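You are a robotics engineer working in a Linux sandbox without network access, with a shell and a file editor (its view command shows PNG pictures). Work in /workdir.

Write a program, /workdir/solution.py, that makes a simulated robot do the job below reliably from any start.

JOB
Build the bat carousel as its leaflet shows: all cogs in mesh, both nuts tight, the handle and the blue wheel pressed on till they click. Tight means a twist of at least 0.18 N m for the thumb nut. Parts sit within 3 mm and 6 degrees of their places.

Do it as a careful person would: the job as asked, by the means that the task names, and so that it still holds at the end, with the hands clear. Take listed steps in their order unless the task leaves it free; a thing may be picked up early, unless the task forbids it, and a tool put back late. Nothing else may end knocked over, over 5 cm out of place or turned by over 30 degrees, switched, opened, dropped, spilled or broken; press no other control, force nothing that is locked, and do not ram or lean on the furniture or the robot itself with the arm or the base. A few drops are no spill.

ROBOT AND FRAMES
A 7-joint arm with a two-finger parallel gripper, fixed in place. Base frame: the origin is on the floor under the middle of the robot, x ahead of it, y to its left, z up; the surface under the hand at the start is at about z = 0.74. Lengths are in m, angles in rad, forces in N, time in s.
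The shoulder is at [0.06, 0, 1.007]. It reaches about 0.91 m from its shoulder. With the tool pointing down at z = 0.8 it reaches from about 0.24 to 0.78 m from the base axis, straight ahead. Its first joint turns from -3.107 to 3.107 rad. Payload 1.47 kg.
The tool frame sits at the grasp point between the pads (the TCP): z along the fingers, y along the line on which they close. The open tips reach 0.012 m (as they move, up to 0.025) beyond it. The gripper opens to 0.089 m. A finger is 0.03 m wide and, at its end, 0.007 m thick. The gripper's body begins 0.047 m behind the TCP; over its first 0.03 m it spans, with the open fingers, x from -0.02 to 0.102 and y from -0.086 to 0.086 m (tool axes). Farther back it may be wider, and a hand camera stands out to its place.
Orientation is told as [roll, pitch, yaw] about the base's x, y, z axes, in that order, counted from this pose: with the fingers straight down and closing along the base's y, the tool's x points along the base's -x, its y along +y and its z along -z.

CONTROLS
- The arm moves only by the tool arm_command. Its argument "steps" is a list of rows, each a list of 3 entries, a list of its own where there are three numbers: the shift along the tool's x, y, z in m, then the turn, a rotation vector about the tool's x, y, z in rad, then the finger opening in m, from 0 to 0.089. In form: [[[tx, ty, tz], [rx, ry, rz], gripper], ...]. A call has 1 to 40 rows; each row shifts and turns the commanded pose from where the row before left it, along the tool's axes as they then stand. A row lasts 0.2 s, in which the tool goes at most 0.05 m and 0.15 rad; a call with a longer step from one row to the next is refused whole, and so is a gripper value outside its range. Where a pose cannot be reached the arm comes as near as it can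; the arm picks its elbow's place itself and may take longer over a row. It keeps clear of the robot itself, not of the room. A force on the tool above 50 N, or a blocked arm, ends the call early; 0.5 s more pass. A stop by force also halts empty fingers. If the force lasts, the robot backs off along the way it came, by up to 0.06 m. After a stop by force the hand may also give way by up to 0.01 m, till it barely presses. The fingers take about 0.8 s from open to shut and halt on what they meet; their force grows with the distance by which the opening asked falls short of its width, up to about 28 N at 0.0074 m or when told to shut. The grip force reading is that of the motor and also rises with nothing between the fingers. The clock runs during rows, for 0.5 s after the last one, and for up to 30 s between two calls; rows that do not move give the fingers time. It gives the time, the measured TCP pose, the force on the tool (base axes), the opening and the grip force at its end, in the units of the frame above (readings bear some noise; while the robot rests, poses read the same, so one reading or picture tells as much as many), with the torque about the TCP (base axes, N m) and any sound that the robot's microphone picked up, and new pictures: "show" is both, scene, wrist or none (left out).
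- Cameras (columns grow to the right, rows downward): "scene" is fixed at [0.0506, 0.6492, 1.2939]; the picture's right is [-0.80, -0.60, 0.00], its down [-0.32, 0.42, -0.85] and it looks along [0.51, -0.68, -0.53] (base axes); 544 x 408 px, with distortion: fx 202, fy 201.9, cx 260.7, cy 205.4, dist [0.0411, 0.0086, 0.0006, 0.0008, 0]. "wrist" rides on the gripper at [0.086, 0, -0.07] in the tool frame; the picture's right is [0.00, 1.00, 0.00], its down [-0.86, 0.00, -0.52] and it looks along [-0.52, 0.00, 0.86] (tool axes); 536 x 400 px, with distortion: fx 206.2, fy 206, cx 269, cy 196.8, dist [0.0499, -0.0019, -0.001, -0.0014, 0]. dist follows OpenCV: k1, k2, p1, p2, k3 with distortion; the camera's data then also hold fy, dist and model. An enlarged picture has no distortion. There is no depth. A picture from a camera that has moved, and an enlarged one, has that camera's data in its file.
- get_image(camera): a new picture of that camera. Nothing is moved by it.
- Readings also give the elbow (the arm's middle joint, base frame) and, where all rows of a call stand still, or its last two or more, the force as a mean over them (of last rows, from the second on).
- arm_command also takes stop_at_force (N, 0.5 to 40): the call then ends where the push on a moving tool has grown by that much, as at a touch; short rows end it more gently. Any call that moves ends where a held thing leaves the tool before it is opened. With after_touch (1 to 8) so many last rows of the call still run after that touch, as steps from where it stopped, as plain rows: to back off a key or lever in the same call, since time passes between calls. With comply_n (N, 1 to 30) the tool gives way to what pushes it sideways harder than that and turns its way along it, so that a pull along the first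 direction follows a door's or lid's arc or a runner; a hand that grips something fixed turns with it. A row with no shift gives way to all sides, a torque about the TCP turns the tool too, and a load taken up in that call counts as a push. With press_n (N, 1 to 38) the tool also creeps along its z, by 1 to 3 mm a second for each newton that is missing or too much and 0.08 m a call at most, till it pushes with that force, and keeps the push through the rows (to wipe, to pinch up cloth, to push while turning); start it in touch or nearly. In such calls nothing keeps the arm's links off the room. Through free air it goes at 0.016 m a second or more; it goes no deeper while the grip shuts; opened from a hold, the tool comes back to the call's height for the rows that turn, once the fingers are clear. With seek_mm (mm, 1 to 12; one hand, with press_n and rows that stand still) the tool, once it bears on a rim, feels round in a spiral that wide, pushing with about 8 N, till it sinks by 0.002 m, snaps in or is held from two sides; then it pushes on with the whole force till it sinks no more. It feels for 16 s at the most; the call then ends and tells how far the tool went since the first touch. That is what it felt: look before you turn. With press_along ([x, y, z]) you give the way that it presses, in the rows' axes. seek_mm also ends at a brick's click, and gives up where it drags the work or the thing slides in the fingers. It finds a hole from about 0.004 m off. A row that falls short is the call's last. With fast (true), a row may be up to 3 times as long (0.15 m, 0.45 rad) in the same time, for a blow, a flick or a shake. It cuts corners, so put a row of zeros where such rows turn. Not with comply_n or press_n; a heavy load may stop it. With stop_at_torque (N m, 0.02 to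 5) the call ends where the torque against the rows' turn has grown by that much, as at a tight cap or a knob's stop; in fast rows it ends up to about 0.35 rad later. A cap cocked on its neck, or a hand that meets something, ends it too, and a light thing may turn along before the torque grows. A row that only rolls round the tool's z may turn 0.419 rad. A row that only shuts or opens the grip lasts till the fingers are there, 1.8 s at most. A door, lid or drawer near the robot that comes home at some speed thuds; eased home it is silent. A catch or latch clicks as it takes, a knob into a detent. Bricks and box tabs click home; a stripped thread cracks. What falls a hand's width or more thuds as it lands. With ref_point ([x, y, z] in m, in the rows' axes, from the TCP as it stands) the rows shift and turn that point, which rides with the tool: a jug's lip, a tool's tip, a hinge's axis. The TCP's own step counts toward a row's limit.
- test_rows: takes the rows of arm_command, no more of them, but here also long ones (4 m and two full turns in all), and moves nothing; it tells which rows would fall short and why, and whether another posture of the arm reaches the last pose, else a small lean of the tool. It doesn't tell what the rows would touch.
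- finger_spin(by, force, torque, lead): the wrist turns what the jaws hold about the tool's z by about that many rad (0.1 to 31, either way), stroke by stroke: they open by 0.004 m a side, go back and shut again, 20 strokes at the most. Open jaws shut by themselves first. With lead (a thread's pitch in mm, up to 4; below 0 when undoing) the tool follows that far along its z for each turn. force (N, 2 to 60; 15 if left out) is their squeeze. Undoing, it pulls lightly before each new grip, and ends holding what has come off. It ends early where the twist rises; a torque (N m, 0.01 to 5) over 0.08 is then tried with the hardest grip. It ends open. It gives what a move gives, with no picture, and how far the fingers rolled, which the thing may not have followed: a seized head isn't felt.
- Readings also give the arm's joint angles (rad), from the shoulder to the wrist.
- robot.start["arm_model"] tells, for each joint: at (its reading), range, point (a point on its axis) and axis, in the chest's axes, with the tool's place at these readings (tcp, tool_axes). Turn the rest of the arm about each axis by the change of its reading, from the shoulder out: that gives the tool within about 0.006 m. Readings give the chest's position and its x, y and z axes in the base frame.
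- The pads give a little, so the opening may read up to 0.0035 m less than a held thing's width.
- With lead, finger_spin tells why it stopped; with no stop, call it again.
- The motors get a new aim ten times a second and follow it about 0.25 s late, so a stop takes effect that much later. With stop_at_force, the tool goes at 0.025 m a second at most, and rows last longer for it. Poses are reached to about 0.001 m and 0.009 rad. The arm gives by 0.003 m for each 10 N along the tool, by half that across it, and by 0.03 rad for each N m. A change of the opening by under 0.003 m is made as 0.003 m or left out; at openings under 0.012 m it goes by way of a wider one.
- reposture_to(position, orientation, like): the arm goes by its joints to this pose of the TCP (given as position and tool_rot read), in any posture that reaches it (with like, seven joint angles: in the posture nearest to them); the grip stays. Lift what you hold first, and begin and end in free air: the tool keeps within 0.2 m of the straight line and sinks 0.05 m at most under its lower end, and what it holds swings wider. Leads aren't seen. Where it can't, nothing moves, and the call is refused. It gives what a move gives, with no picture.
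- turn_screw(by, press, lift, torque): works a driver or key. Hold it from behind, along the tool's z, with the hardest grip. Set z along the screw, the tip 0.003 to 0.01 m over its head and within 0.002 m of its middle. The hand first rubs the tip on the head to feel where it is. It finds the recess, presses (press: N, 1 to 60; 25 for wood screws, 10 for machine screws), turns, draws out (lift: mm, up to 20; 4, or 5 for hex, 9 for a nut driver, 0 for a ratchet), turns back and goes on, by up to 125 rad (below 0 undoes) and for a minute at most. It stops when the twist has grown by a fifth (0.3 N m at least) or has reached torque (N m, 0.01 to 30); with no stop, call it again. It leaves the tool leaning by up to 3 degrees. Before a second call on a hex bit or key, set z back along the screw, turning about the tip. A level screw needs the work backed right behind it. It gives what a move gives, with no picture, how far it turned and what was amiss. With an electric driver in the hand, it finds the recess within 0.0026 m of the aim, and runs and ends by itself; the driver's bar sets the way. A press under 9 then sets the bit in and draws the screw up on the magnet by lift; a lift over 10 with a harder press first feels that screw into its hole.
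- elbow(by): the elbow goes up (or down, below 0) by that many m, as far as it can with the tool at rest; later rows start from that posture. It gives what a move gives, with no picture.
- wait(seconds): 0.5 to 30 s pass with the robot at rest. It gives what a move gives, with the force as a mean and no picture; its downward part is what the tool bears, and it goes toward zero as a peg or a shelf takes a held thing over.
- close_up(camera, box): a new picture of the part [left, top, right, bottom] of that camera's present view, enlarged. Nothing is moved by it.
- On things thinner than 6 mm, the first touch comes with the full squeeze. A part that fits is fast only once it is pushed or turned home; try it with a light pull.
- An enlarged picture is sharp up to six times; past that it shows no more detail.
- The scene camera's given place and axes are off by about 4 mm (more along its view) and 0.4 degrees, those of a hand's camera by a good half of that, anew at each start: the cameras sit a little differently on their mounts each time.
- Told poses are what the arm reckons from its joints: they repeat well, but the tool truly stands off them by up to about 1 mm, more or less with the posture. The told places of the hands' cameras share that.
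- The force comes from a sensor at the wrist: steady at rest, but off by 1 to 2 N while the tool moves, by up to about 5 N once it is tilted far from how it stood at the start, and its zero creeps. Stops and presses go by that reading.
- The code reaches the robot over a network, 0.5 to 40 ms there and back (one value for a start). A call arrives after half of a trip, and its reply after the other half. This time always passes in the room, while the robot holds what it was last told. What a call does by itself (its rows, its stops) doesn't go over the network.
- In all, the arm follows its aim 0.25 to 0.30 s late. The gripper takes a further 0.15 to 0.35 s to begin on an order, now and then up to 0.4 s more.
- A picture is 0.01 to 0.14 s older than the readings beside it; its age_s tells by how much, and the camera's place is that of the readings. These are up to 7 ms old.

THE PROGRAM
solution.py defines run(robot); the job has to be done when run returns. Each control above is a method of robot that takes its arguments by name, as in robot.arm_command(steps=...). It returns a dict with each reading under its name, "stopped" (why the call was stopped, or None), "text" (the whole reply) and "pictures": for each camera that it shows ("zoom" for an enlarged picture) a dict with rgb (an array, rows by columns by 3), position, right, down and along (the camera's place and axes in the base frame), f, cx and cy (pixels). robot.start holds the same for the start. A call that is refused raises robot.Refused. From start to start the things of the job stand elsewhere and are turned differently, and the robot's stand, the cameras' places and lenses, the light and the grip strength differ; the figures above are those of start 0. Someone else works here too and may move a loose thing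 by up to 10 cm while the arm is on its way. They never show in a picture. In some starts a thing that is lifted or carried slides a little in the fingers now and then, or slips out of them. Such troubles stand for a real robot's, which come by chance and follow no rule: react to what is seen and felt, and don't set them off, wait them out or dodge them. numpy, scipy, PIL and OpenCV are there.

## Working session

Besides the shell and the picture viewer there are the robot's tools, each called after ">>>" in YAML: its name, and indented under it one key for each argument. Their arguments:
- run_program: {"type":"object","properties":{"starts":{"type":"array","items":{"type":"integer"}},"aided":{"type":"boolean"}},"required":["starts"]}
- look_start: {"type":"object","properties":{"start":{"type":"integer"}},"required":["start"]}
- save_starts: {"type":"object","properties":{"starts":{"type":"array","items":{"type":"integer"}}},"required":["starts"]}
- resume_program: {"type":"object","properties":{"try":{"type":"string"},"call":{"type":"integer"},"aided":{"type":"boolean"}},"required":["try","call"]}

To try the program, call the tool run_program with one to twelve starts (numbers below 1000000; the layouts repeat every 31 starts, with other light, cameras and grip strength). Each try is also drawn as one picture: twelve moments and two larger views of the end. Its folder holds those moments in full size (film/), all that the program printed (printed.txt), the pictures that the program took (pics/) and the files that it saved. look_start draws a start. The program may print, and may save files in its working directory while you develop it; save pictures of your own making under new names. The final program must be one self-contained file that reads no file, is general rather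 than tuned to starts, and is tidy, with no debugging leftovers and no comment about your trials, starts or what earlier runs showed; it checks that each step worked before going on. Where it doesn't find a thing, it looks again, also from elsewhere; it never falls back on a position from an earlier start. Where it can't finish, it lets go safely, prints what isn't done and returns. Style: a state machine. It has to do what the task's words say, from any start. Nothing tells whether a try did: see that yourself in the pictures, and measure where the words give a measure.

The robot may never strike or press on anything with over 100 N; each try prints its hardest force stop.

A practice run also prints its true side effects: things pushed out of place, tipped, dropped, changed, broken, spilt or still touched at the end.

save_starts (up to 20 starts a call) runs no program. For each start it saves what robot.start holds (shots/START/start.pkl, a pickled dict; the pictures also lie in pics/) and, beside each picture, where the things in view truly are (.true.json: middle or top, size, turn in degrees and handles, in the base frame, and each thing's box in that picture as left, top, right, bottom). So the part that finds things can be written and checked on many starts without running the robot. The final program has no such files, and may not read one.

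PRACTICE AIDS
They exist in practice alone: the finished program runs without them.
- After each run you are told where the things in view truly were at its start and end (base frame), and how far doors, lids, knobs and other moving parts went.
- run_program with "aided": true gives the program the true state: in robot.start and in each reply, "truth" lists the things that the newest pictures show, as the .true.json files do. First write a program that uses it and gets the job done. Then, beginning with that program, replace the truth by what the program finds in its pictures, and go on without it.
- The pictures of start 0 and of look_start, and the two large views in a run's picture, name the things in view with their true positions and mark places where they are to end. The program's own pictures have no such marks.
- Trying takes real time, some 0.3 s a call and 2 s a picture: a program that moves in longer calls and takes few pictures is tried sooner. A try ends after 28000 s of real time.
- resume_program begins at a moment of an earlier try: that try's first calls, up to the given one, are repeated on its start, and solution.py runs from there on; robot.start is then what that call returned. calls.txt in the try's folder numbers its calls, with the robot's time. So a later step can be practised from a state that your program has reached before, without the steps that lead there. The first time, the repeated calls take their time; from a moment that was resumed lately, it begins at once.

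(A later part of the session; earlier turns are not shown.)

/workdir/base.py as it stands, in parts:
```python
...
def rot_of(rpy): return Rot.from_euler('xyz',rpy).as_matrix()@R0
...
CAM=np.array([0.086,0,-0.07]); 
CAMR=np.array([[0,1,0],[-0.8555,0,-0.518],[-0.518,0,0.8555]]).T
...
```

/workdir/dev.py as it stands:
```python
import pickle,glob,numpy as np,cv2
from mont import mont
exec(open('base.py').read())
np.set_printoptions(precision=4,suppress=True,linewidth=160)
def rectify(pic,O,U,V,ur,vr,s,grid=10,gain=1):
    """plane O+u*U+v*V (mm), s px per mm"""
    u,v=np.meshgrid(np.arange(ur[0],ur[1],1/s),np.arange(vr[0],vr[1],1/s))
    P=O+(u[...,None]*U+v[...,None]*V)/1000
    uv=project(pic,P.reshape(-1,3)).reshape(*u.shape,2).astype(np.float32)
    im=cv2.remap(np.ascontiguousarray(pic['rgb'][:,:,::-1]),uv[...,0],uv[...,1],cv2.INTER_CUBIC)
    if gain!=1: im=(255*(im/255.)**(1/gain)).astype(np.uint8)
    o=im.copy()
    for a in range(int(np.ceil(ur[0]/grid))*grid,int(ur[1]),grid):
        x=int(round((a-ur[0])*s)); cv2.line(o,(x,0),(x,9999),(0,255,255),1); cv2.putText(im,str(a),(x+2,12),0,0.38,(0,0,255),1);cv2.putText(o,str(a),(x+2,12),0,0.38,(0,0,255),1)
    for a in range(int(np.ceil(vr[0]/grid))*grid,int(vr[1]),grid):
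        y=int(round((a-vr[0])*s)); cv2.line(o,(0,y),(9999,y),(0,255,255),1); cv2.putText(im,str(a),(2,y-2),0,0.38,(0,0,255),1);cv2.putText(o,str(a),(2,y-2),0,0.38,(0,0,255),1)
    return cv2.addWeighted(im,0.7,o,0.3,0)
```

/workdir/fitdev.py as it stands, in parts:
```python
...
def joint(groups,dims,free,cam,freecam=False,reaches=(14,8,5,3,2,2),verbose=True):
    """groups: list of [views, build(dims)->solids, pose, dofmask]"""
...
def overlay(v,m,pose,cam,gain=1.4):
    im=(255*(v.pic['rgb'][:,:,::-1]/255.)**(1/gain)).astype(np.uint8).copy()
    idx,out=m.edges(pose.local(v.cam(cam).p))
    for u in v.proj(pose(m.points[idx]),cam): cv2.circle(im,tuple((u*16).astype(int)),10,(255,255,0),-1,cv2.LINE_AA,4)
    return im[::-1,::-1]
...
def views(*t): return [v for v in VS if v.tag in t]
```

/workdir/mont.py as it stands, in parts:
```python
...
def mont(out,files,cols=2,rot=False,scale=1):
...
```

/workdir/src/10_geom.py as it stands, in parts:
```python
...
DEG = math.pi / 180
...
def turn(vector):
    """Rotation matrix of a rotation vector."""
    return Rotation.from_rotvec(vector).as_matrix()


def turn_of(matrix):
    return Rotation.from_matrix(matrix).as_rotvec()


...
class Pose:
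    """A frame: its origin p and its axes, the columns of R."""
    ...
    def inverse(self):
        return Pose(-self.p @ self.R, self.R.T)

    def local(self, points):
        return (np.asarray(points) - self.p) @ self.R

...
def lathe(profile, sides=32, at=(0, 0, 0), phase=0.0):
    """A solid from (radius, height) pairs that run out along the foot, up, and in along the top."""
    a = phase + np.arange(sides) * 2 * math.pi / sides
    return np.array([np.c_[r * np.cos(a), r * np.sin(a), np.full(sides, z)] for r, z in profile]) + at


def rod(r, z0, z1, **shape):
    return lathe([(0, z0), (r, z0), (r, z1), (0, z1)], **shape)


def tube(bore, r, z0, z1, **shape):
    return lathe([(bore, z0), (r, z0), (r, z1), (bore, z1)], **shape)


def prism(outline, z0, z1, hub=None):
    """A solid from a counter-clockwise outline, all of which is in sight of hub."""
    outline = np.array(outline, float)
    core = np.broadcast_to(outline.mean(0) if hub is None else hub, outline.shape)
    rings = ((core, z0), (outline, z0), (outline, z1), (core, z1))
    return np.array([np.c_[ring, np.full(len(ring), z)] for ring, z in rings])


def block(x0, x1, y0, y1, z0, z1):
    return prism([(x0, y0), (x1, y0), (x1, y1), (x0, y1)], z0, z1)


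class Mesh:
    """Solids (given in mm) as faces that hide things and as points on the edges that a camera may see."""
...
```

View /workdir/v/a.png

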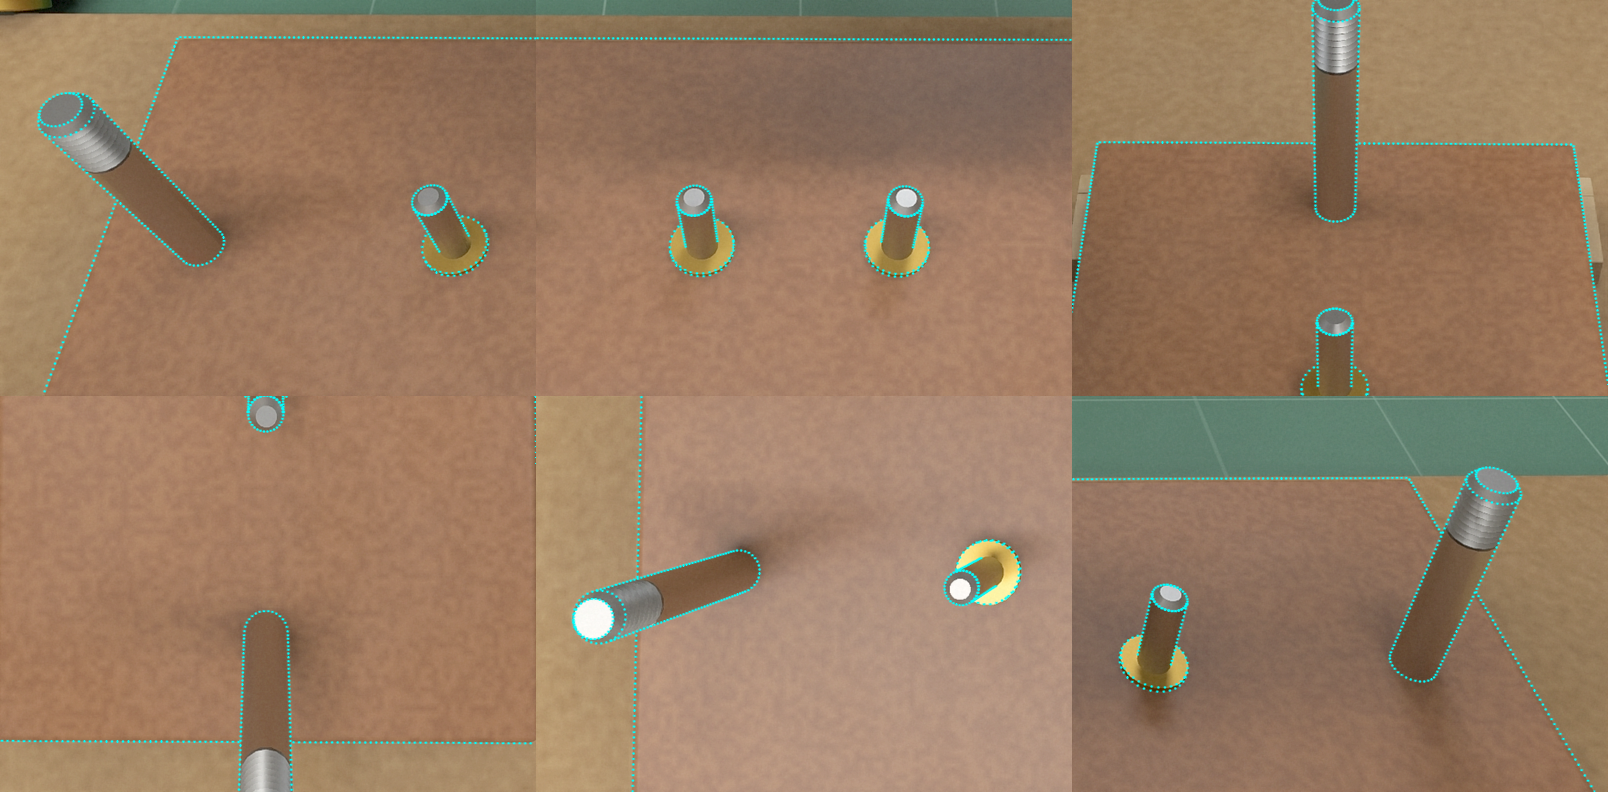

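```bash
cd /workdir; cat > meas.py <<'E'
from fitdev import *
def plinth(d):
    S=[block(-d['L'],d['L'],-d['W'],d['W'],-15,0)]
    for k in (-d['a'],-d['b'],d['b'],d['a']):
        S+=[rod(d['wr'],0,d['wh'],at=(k,0,0)),lathe([(0,0),(d['pr'],0),(d['pr'],d['pc']),(d['pt'],d['ph']),(0,d['ph'])],at=(k,0,0))]
    for k in (-1,1): S+=[lathe([(0,0),(d['sr'],0),(d['sr'],d['sc']),(d['st'],d['sh']),(0,d['sh'])],at=(k*d['s'],0,0))]
    return S
F=lambda **k:{a:float(b) for a,b in k.items()}
d=F(L=124.2,W=49.5,a=57.6,b=18.2,wr=6,wh=1,pr=3,pc=18,pt=1.8,ph=19.2,sr=4,sc=43.6,st=3,sh=45.1,s=105)
g=[[views('plinth'),plinth,Pose([0.5426,-0.0303,0.7706],turn(-Z*np.pi/2)),np.ones(6)]]
cam=np.r_[pickle.load(open('cam0.pkl','rb'))[0][:6],0]
cam=joint(g,d,list(d),cam,True,(8,6,4,3,3,2,2))
print(cam,g[0][2].p,turn_of(g[0][2].R))
pickle.dump((cam,d),open('cam0.pkl','wb'))
def gear(N):
    def f(d):
        rp=1.5*N; pts=[]
        for k in range(N):
            c,s=np.cos(2*np.pi*k/N),np.sin(2*np.pi*k/N)
            for r,w in ((rp-d['ded'],-d['w0']),(rp,-d['w1']),(rp+d['add'],-d['w2']),(rp+d['add'],d['w2']),(rp,d['w1']),(rp-d['ded'],d['w0'])):
                pts.append((r*c-w*s,r*s+w*c))
        S=[prism(pts,0,d['t'],(0,0))]
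        if N in (10,14): return S+[tube(d['bore'],d['hr'],d['t'],d['hh'])]
        q=2**.5
        return S+[rod(d['hr'],d['t'],d['hh']),rod(d['sr'],d['hh'],d['sh']),lathe([(0,d['sh']),(d['sq']*q,d['sh']),(d['sq']*q,d['qc']),(d['qt']*q,d['H']),(0,d['H'])],4,phase=np.pi/4)]
    return f
out=[]
for n,N,p,yaw in (('white',10,[0.381,0.181,0.74],-121),('green',14,[0.497,0.354,0.74],-109),('purple',12,[0.74,-0.011,0.749],132)):
    d=F(ded=3.75,add=2.6,w0=2.1,w1=1.9,w2=0.8,t=7.5,hr=7.5,hh=22)
    d.update(F(bore=3.3) if N!=12 else F(sr=4.5,sh=50,sq=3.3,qc=58.5,qt=2.3,H=60,hh=20))
    g=[[views(n),gear(N),Pose(p,turn(Z*yaw*DEG)),np.ones(6)]]
    joint(g,d,[],cam,False,(14,10,8),False); joint(g,d,list(d),cam,False,(14,12,10,8,6,4,3,3))
    print(n,g[0][2].p,turn_of(g[0][2].R)/DEG); m=Mesh(gear(N)(d),0.7)
    out+=[overlay(g[0][0][i],m,g[0][2],cam) for i in (0,1)]
mont('v/a.png',out,3)
E
python3 meas.py
```

```text
med err px 0.46 {'L': 124.17, 'W': 49.51, 'a': 57.59, 'b': 18.21, 'wr': 5.96, 'wh': 1.28, 'pr': 2.98, 'pc': 17.98, 'pt': 1.78, 'ph': 19.26, 'sr': 3.99, 'sc': 43.7, 'st': 3.01, 'sh': 45.15, 's': 105.02}
[-0.2984  0.8681 -2.3257  0.158   0.2069 -0.398   1.0916] [ 0.5426 -0.0303  0.7706] [-0.0008 -0.0025 -1.5663]
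med err px 0.62 {'ded': 3.71, 'add': 2.64, 'w0': 1.65, 'w1': 2.0, 'w2': 0.77, 't': 7.6, 'hr': 7.97, 'hh': 21.7, 'bore': 3.41}
white [0.3806 0.18   0.7402] [  -0.2632   -0.4012 -120.8132]
med err px 0.65 {'ded': 3.78, 'add': 2.59, 'w0': 1.57, 'w1': 1.85, 'w2': 0.77, 't': 7.67, 'hr': 7.82, 'hh': 21.69, 'bore': 3.41}
green [0.4964 0.3529 0.7398] [  -0.0981    0.0573 -108.7291]
med err px 0.42 {'ded': 3.79, 'add': 2.59, 'w0': 1.68, 'w1': 1.87, 'w2': 0.71, 't': 7.61, 'hr': 7.9, 'hh': 21.66, 'sr': 4.92, 'sh': 49.86, 'sq': 3.52, 'qc': 58.71, 'qt': 2.29, 'H': 59.94}
purple [ 0.7395 -0.0113  0.7489] [ -0.2001   0.0498 131.9763]
```

View /workdir/v/a.png

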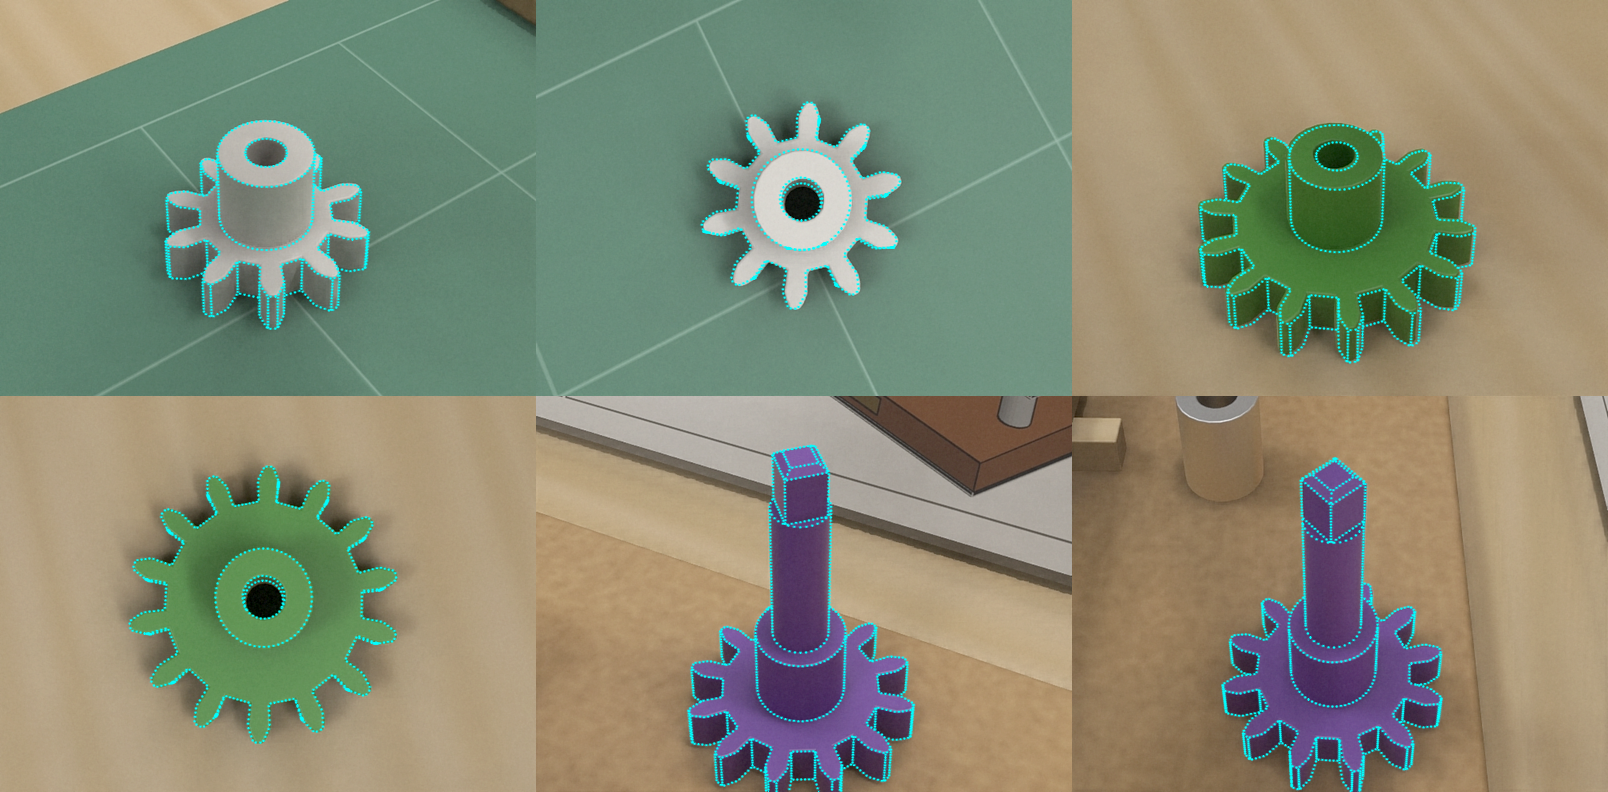

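```bash
cd /workdir; cat > meas2.py <<'E'
from fitdev import *
F=lambda **k:{a:float(b) for a,b in k.items()}
cam=pickle.load(open('cam0.pkl','rb'))[0]
out=[]
def go(tags,build,d,pose,mask=np.ones(6),show=(0,1),free=None):
    g=[[views(*tags),build,pose,mask]]
    joint(g,d,[],cam,False,(14,10,8),False); joint(g,d,free or list(d),cam,False,(14,12,10,8,6,4,3,3))
    print(tags,g[0][2].p,turn_of(g[0][2].R)/DEG); m=Mesh(build(d),0.7)
    out.extend(overlay(g[0][0][i],m,g[0][2],cam) for i in show); return g[0][2]
go(['spacer'],lambda d:[tube(d['b'],d['r'],0,d['h'])],F(b=4.5,r=9,h=25),Pose([0.714,0.046,0.749]),show=(0,))
go(['nut1'],lambda d:[tube(d['b'],d['r'],d['z'],d['h'],sides=12),tube(4,d['r2'],0,d['z'])],F(b=4.5,r=14,h=14,z=4,r2=8),Pose([0.483,-0.342,0.749],turn(Z*-102*DEG)),show=(0,))
def wheel(d):
    return [rod(d['r'],d['z'],d['h'],sides=24),rod(d['r2'],0,d['z']),rod(d['m'],d['h'],d['h']+0.05)]+[rod(d['b'],d['h'],d['h']+0.05,at=(d['R']*np.cos(a),d['R']*np.sin(a),0)) for a in np.radians([0,120,240])+0*np.pi/2]
go(['wheel'],wheel,F(r=29,z=21,h=38,r2=9,m=11,b=3.4,R=21),Pose([0.564,-0.258,0.749],turn(Z*-70*DEG)),show=(0,1))
def bridge(d):
    return [block(-d['L'],d['L'],-d['W'],d['W'],0,d['h'])]+[rod(d[r],d['h'],d['h']+0.05,at=(s*d[x],0,0)) for s in(-1,1) for r,x in (('r1','x1'),('r2','x2'))]
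go(['bridge','bridge2'],bridge,F(L=120,W=11,h=8,r1=5.5,x1=57.6,r2=4.7,x2=105),Pose([0.668,-0.03,0.759],turn(Z*-90*DEG)),show=(0,))
def handle(d):
    return [rod(d['r'],0,d['h']),block(5,d['e'],-d['w'],d['w'],d['a0'],d['a1']),lathe([(0,d['a1']),(d['kr'],d['a1']),(d['kr'],d['kc']),(d['kt'],d['H']),(0,d['H'])],at=(d['k'],0,0))]
R=np.c_[[-1,0,0],[0,0,-1],[0,-1,0]].astype(float); R=turn(Z*3*DEG)@R
for v in views('handle'): pass
p=go(['handle'],handle,F(r=9,h=14,e=29,w=6,a0=0.1,a1=6,kr=6,kc=28,kt=4,H=30,k=23),Pose([0.761,-0.158,0.758],R))
v=views('bat')[0]; pic=dict(v.pic); c=v.cam(cam); pic.update(position=c.p,right=c.R[:,0],down=c.R[:,1],along=c.R[:,2])
out.append(rectify(pic,np.array([0.6895,-0.1903,0.749]),-Y,-Z,(-22,22),(-50,2),7.6,5,gain=2))
out.append(views('bat')[2].pic['rgb'][::-1,::-1,::-1])
mont('v/a.png',out,3)
E
python3 meas2.py
```

```text
med err px 0.59 {'b': 4.52, 'r': 8.91, 'h': 24.65}
['spacer'] [0.7135 0.0457 0.7488] [0.1249 0.267  0.0845]
med err px 0.39 {'b': 4.54, 'r': 13.87, 'h': 13.3, 'z': 4.49, 'r2': 8.0}
['nut1'] [ 0.4825 -0.3422  0.7494] [  -0.568    -0.0292 -102.3256]
med err px 0.6 {'r': 28.98, 'z': 22.55, 'h': 37.21, 'r2': 9.0, 'm': 10.98, 'b': 3.53, 'R': 21.11}
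['wheel'] [ 0.5636 -0.2582  0.7496] [  0.0501  -0.0009 -69.5031]
med err px 0.56 {'L': 119.99, 'W': 10.91, 'h': 7.72, 'r1': 5.94, 'x1': 57.59, 'r2': 4.8, 'x2': 105.02}
['bridge', 'bridge2'] [ 0.6675 -0.0302  0.759 ] [ -0.0322  -0.0522 -90.0393]
med err px 0.26 {'r': 8.86, 'h': 13.88, 'e': 27.51, 'w': 5.46, 'a0': -0.0, 'a1': 5.84, 'kr': 6.5, 'kc': 27.84, 'kt': 4.36, 'H': 29.77, 'k': 22.84}
['handle'] [ 0.7595 -0.1583  0.7582] [   3.1768  122.3762 -122.1118]
```

View /workdir/v/a.png

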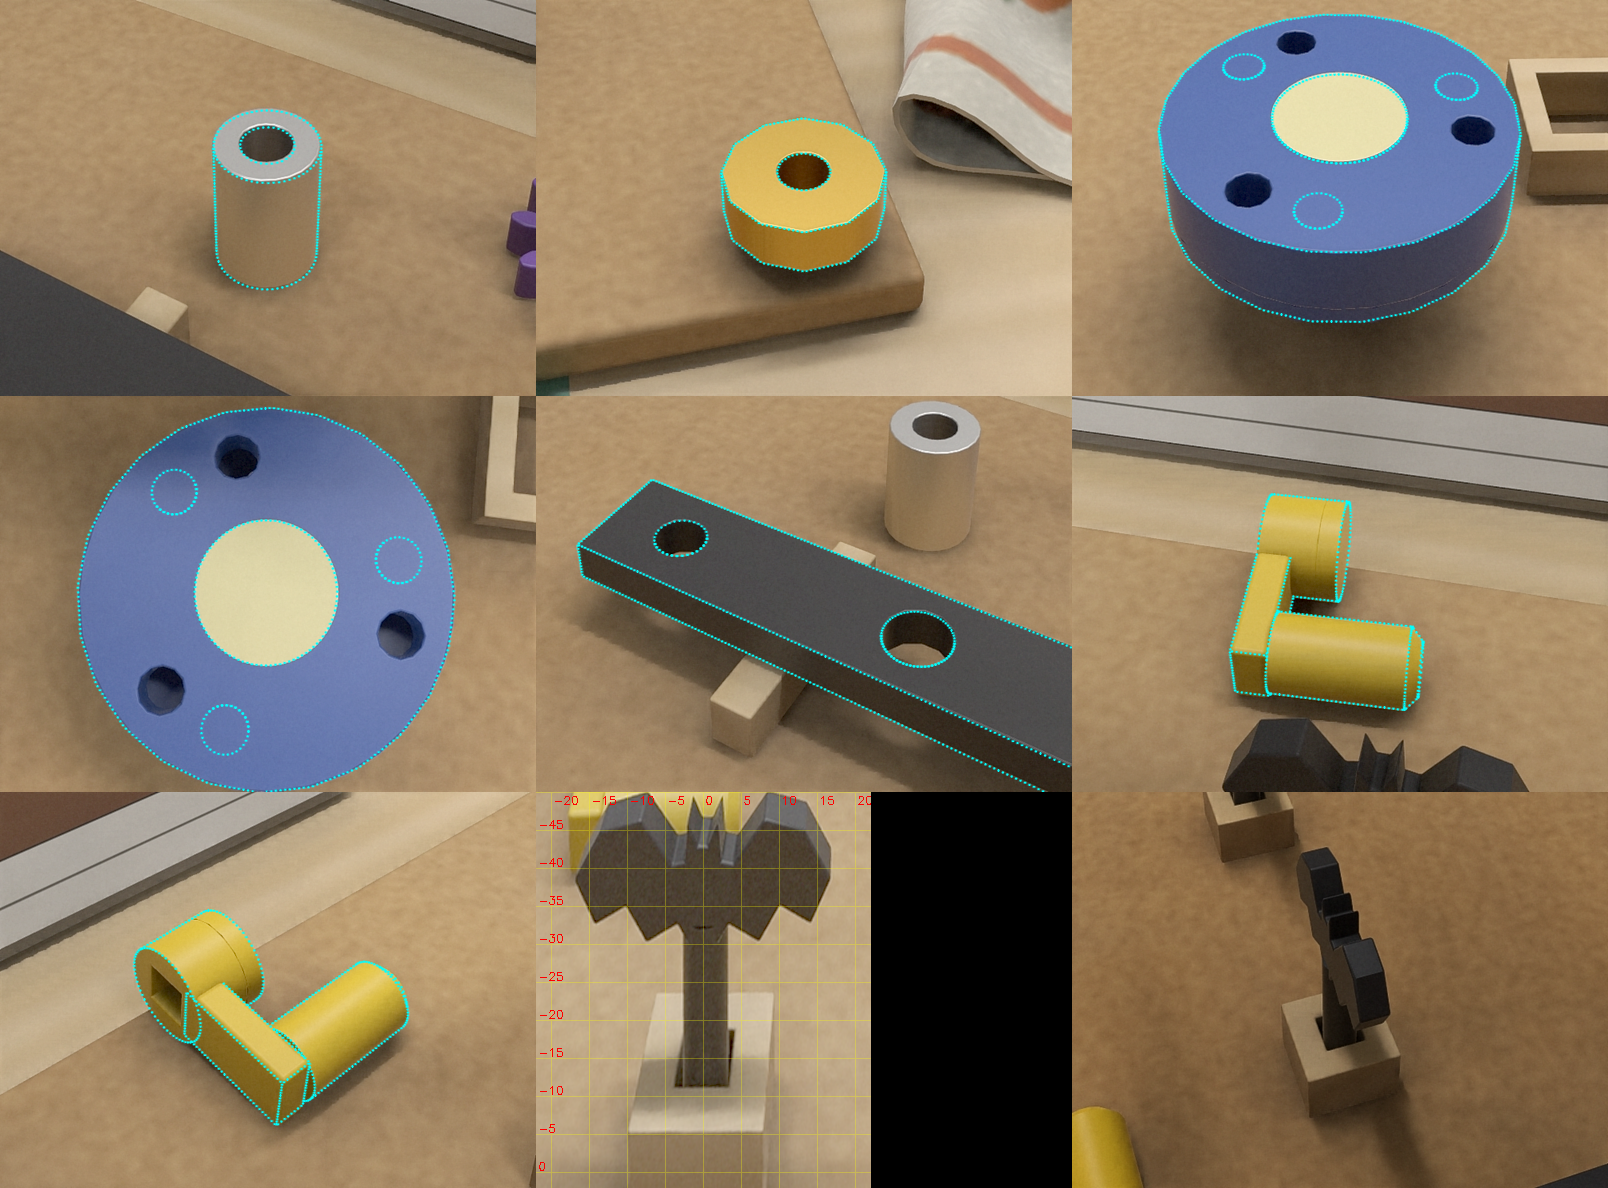

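```bash
cd /workdir; python3 - <<'E'
exec(open('meas2.py').read().split("go(['spacer']")[0])
def wheel(d):
    return [rod(d['r'],d['z'],d['h'],sides=24),rod(d['r2'],0,d['z']),rod(d['m'],d['h'],d['h']+0.05)]+[rod(d['b'],d['h'],d['h']+0.05,at=(d['R']*np.cos(a),d['R']*np.sin(a),0)) for a in np.radians([90,210,330])]
go(['wheel'],wheel,F(r=29,z=23,h=38,r2=9,m=11,b=3.4,R=21),Pose([0.5636,-0.2582,0.749],turn(Z*-70*DEG)),show=())
def bat(d):
    half=[(d[f'x{i}'],d[f'z{i}']) for i in range(10)]
    o=half+[(-x,z) for x,z in half[::-1]]
    ring=lambda y,core:np.array([(np.clip(x,-13,13) if core else x,y,38 if core else z) for x,z in o])
    w=np.array([ring(d['t'],1),ring(d['t'],0),ring(-d['t'],0),ring(-d['t'],1)])
    return [w,rod(d['r'],12,32)]
d=F(t=2.6,r=3)
for i,(x,z) in enumerate([(3,32.5),(7,30.5),(10,35),(14,33),(16.8,38.8),(14,44.5),(9,46),(4,40.5),(2.5,40.8),(2.2,45.5)]): d[f'x{i}']=x;d[f'z{i}']=z
def bat(d):
    half=[(d[f'x{i}'],d[f'z{i}']) for i in range(10)]+[(0.7,42.7)]
    o=half+[(-x,z) for x,z in half[::-1]]
    ring=lambda y,core:np.array([(np.clip(x,-13,13) if core else x,y,38 if core else z) for x,z in o])
    w=np.array([ring(d['t'],1),ring(d['t'],0),ring(-d['t'],0),ring(-d['t'],1)])
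    return [w,rod(d['r'],12,32)]
go(['bat'],bat,d,Pose([0.6926,-0.1903,0.749],turn(Z*-90*DEG)),show=(0,2))
go(['bat'],lambda d:[block(-d['a'],d['a'],-d['a'],d['a'],0,d['h']),block(-d['b'],d['b'],-d['b'],d['b'],d['h'],d['h']+.05)],F(a=8.5,h=12,b=3.5),Pose([0.6926,-0.1903,0.749],turn(Z*-90*DEG)),show=(0,))
go(['wheel'],lambda d:[block(-d['a'],d['a'],-d['a'],d['a'],0,d['h']),block(-d['b'],d['b'],-d['b'],d['b'],d['h'],d['h']+.05)],F(a=14.5,h=12,b=9.5),Pose([0.5976,-0.3103,0.749],turn(Z*-90*DEG)),show=(2,))
def handle(d):
    return [rod(d['r'],0,d['h']),block(7.5,d['e'],-d['w'],d['w'],0,d['a1']),lathe([(0,d['a1']),(d['kr'],d['a1']),(d['kr'],d['kc']),(d['kt'],d['H']),(0,d['H'])],at=(d['k'],0,0)),block(-d['q'],d['q'],-d['q'],d['q'],-.05,0)]
go(['handle'],handle,F(r=9,h=14,e=27.5,w=5.5,a1=6,kr=6.5,kc=28,kt=4.4,H=30,k=23,q=3.8),Pose([0.7595,-0.1583,0.7582],turn(np.array([3.1768,122.3762,-122.1118])*DEG)),show=())
for i in (0,2,4):
    v=views('fing')[i]; dd=v.d; gap=dd['gap']*1000
    def fing(d):
        return [block(-d['w'],d['w'],*sorted((s*(d['g']+d['p']),s*(d['g']+d['t']))),-38,0) for s in(-1,1)]+[block(-d['w2'],d['w2'],*sorted((s*(d['g']),s*(d['g']+d['p']))),-36,-d['e']) for s in(-1,1)]
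    T=v.told@Pose(CAM,CAMR).inverse()
    T=Pose(dd['pos'],rot_of(dd['rot']))
    print('mount',T.local(v.told.p),(T.R.T@v.told.R).round(4).tolist())
    reach=12-42.04+np.sqrt(55**2-((gap-17.9)/2)**2)
    g=[[[v],fing,T@Pose([0,0,reach*MM]),np.r_[0,0,0,0,0,0]]]
    d=F(w=16,g=gap/2,p=1,t=6,w2=15,e=1)
    out.append(overlay(v,Mesh(fing(d),0.7),g[0][2],cam,2.2))
mont('v/a.png',out,4,0,0.8)
E
```

```text
med err px 0.53 {'r': 28.99, 'z': 23.24, 'h': 37.82, 'r2': 9.0, 'm': 10.95, 'b': 3.48, 'R': 21.52}
['wheel'] [ 0.5636 -0.2582  0.7489] [  0.0211  -0.0452 -70.0715]
med err px 0.5 {'t': 2.38, 'r': 3.01, 'x0': 4.48, 'z0': 31.89, 'x1': 7.37, 'z1': 30.25, 'x2': 10.35, 'z2': 34.81, 'x3': 14.22, 'z3': 32.59, 'x4': 16.78, 'z4': 38.2, 'x5': 13.65, 'z5': 44.59, 'x6': 8.21, 'z6': 46.25, 'x7': 4.19, 'z7': 40.35, 'x8': 2.35, 'z8': 40.48, 'x9': 2.02, 'z9': 45.37}
['bat'] [ 0.6925 -0.1902  0.7485] [ -0.2332   0.0505 -89.5327]
med err px 0.4 {'a': 8.51, 'h': 11.55, 'b': 3.6}
['bat'] [ 0.6925 -0.1901  0.749 ] [ -0.2188   0.2757 -89.9601]
med err px 0.22 {'a': 14.57, 'h': 11.7, 'b': 9.67}
['wheel'] [ 0.5979 -0.3101  0.7491] [  0.2126   0.0011 -89.7736]
med err px 0.26 {'r': 8.82, 'h': 13.91, 'e': 27.53, 'w': 5.48, 'a1': 5.85, 'kr': 6.5, 'kc': 27.84, 'kt': 4.37, 'H': 29.78, 'k': 22.88, 'q': 3.96}
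['handle'] [ 0.7595 -0.1582  0.7582] [   3.2167  122.3175 -122.0505]
mount [ 0.086   0.0005 -0.0702] [[-0.0002, -0.8555, -0.5177], [1.0, 0.0007, -0.0017], [0.0018, -0.5177, 0.8555]]
mount [ 0.086   0.0004 -0.0702] [[-0.0002, -0.8555, -0.5177], [1.0, 0.0007, -0.0016], [0.0017, -0.5177, 0.8555]]
mount [ 0.086   0.0004 -0.0702] [[-0.0002, -0.8555, -0.5177], [1.0, 0.0007, -0.0016], [0.0017, -0.5177, 0.8555]]
```

View /workdir/v/a.png

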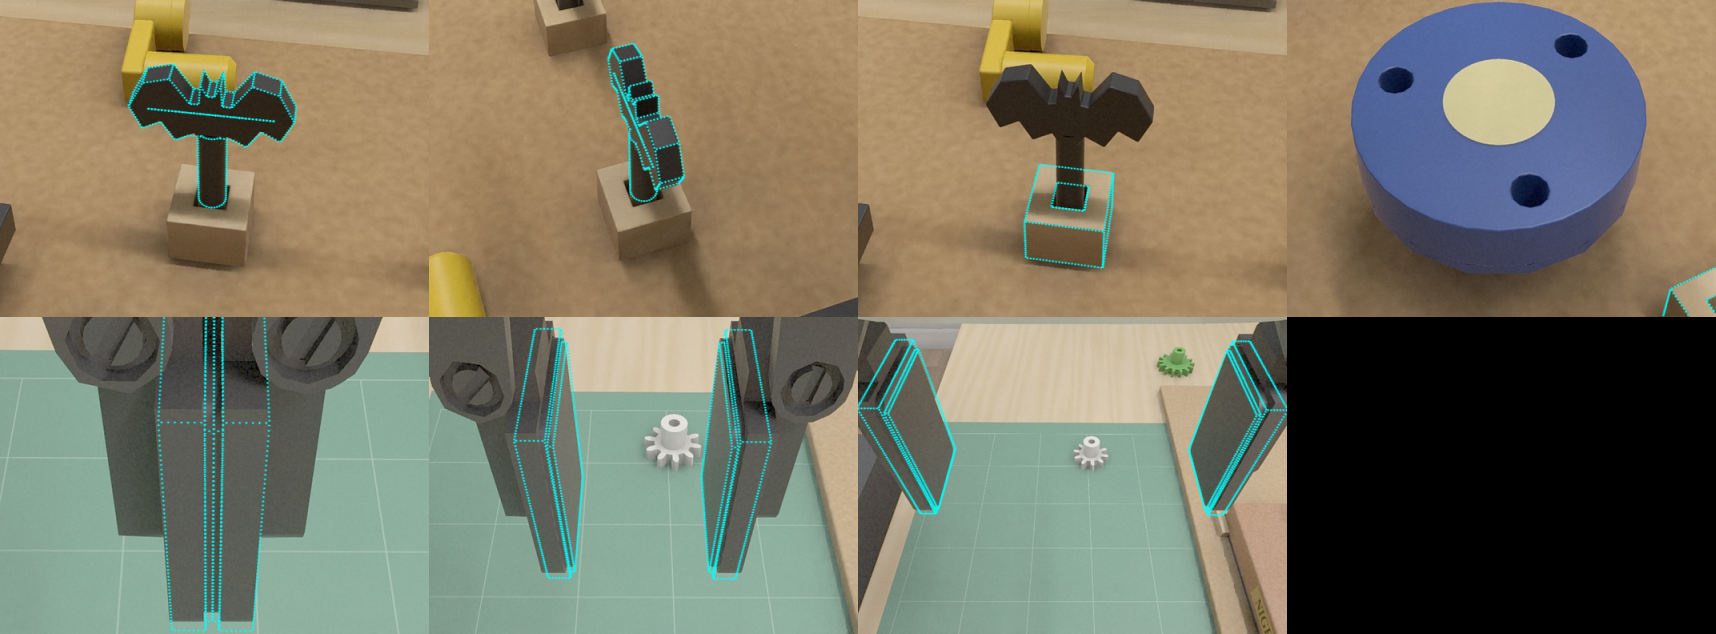

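```bash
cd /workdir; python3 - <<'E'
from fitdev import *
M=[];E=[];C=[]
for v in VS[:89]:
    dd=v.d;T=Pose(dd['pos'],rot_of(dd['rot'])); m=T.inverse()@v.told
    M.append(np.r_[m.p*1000,turn_of(m.R@CAMR.T)*1000])
    c=Pose(dd['cp'],dd['cR']).inverse(); e=c@T; E.append(np.r_[e.p*1000,turn_of(e.R)*1000])
    e=c@v.told@Pose(CAM,Rotation.from_matrix(CAMR).as_matrix()).inverse(); C.append(np.r_[e.p*1000,turn_of(e.R)*1000])
M=np.array(M);E=np.array(E);C=np.array(C)
np.set_printoptions(precision=2)
print('mount mean/std',M.mean(0),M.std(0)); print('read-cmd',E.mean(0),E.std(0)); print('cam-cmd',C.mean(0),C.std(0))
for i in (0,1,2,3,6,9,12,15,21,39,40,41,42,43): print(i,M[i],E[i],C[i])
E
```

```text
mount mean/std [ 85.76  -0.05 -70.26   0.12   0.74   0.25] [0.46 0.51 0.22 1.33 1.19 0.67]
read-cmd [-0.05 -0.03 -0.03  0.96 -0.05  0.06] [0.33 0.32 0.31 2.3  2.24 2.6 ]
cam-cmd [-0.24 -0.1  -0.22  1.08  0.69  0.31] [0.47 0.48 0.34 2.83 2.45 2.52]
0 [ 85.36   0.4  -70.37   0.12   2.45   0.57] [-0.1   0.2   0.4   2.   -2.   -1.59] [-0.57  0.54  0.24  2.12  0.45 -1.02]
1 [ 85.36   0.4  -70.37   0.12   2.45   0.57] [-0.1   0.2   0.4   2.   -2.   -1.59] [-0.57  0.54  0.24  2.12  0.45 -1.02]
2 [ 85.36   0.4  -70.37   0.12   2.45   0.57] [-0.1   0.2   0.4   2.   -2.   -1.59] [-0.57  0.54  0.24  2.12  0.45 -1.02]
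3 [ 85.35   0.65 -70.27   0.11   2.55   0.7 ] [ 0.28 -0.14 -0.1   4.   -2.   -1.8 ] [-0.19  0.44 -0.15  4.11  0.54 -1.1 ]
6 [ 85.86   0.78 -70.07   2.6    1.73   1.23] [ 0.1 -0.5 -0.3  3.  -2.  -2.2] [ 0.08 -0.01 -0.22  5.6  -0.27 -0.97]
9 [ 86.27   0.28 -70.07   0.63  -0.06   0.92] [ 0.21 -0.35 -0.4   4.99 -2.01 -5.6 ] [ 0.48 -0.2  -0.48  5.62 -2.08 -4.67]
12 [ 85.07  -0.32 -69.98  -2.09   1.73  -0.4 ] [-0.21 -0.07 -0.3   2.   -1.    3.81] [-1.02 -0.22 -0.14 -0.09  0.73  3.41]
15 [ 85.2   -0.59 -70.1   -2.26   0.03   0.55] [-0.3  0.6 -0.3  2.  -0.  -1.8] [-1.1   0.12 -0.4  -0.26  0.03 -1.24]
21 [ 85.06  -0.54 -70.41  -0.1    1.13  -0.8 ] [ 0.11  0.3  -0.03 -3.14 -4.   -1.59] [-0.75 -0.17 -0.34 -3.24 -2.87 -2.39]
39 [ 86.04   0.49 -70.23   1.82   0.25   0.23] [-0.2   0.    0.2   5.    2.    1.79] [-0.14  0.35 -0.01  6.82  2.25  2.02]
40 [ 86.04   0.39 -70.23   1.7    0.16   0.29] [-0.2   0.1   0.2   5.    2.    1.79] [-0.15  0.35 -0.02  6.7   2.17  2.08]
41 [ 86.04   0.39 -70.23   1.7    0.25   0.24] [-0.2   0.1   0.2   5.    2.    1.79] [-0.14  0.36 -0.01  6.7   2.25  2.03]
42 [ 86.04   0.39 -70.23   1.7    0.25   0.24] [-0.2   0.1   0.2   5.    2.    1.79] [-0.14  0.36 -0.01  6.7   2.25  2.03]
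43 [ 86.04   0.39 -70.23   1.7    0.25   0.24] [-0.2   0.1   0.2   5.    2.    1.79] [-0.14  0.36 -0.01  6.7   2.25  2.03]
```

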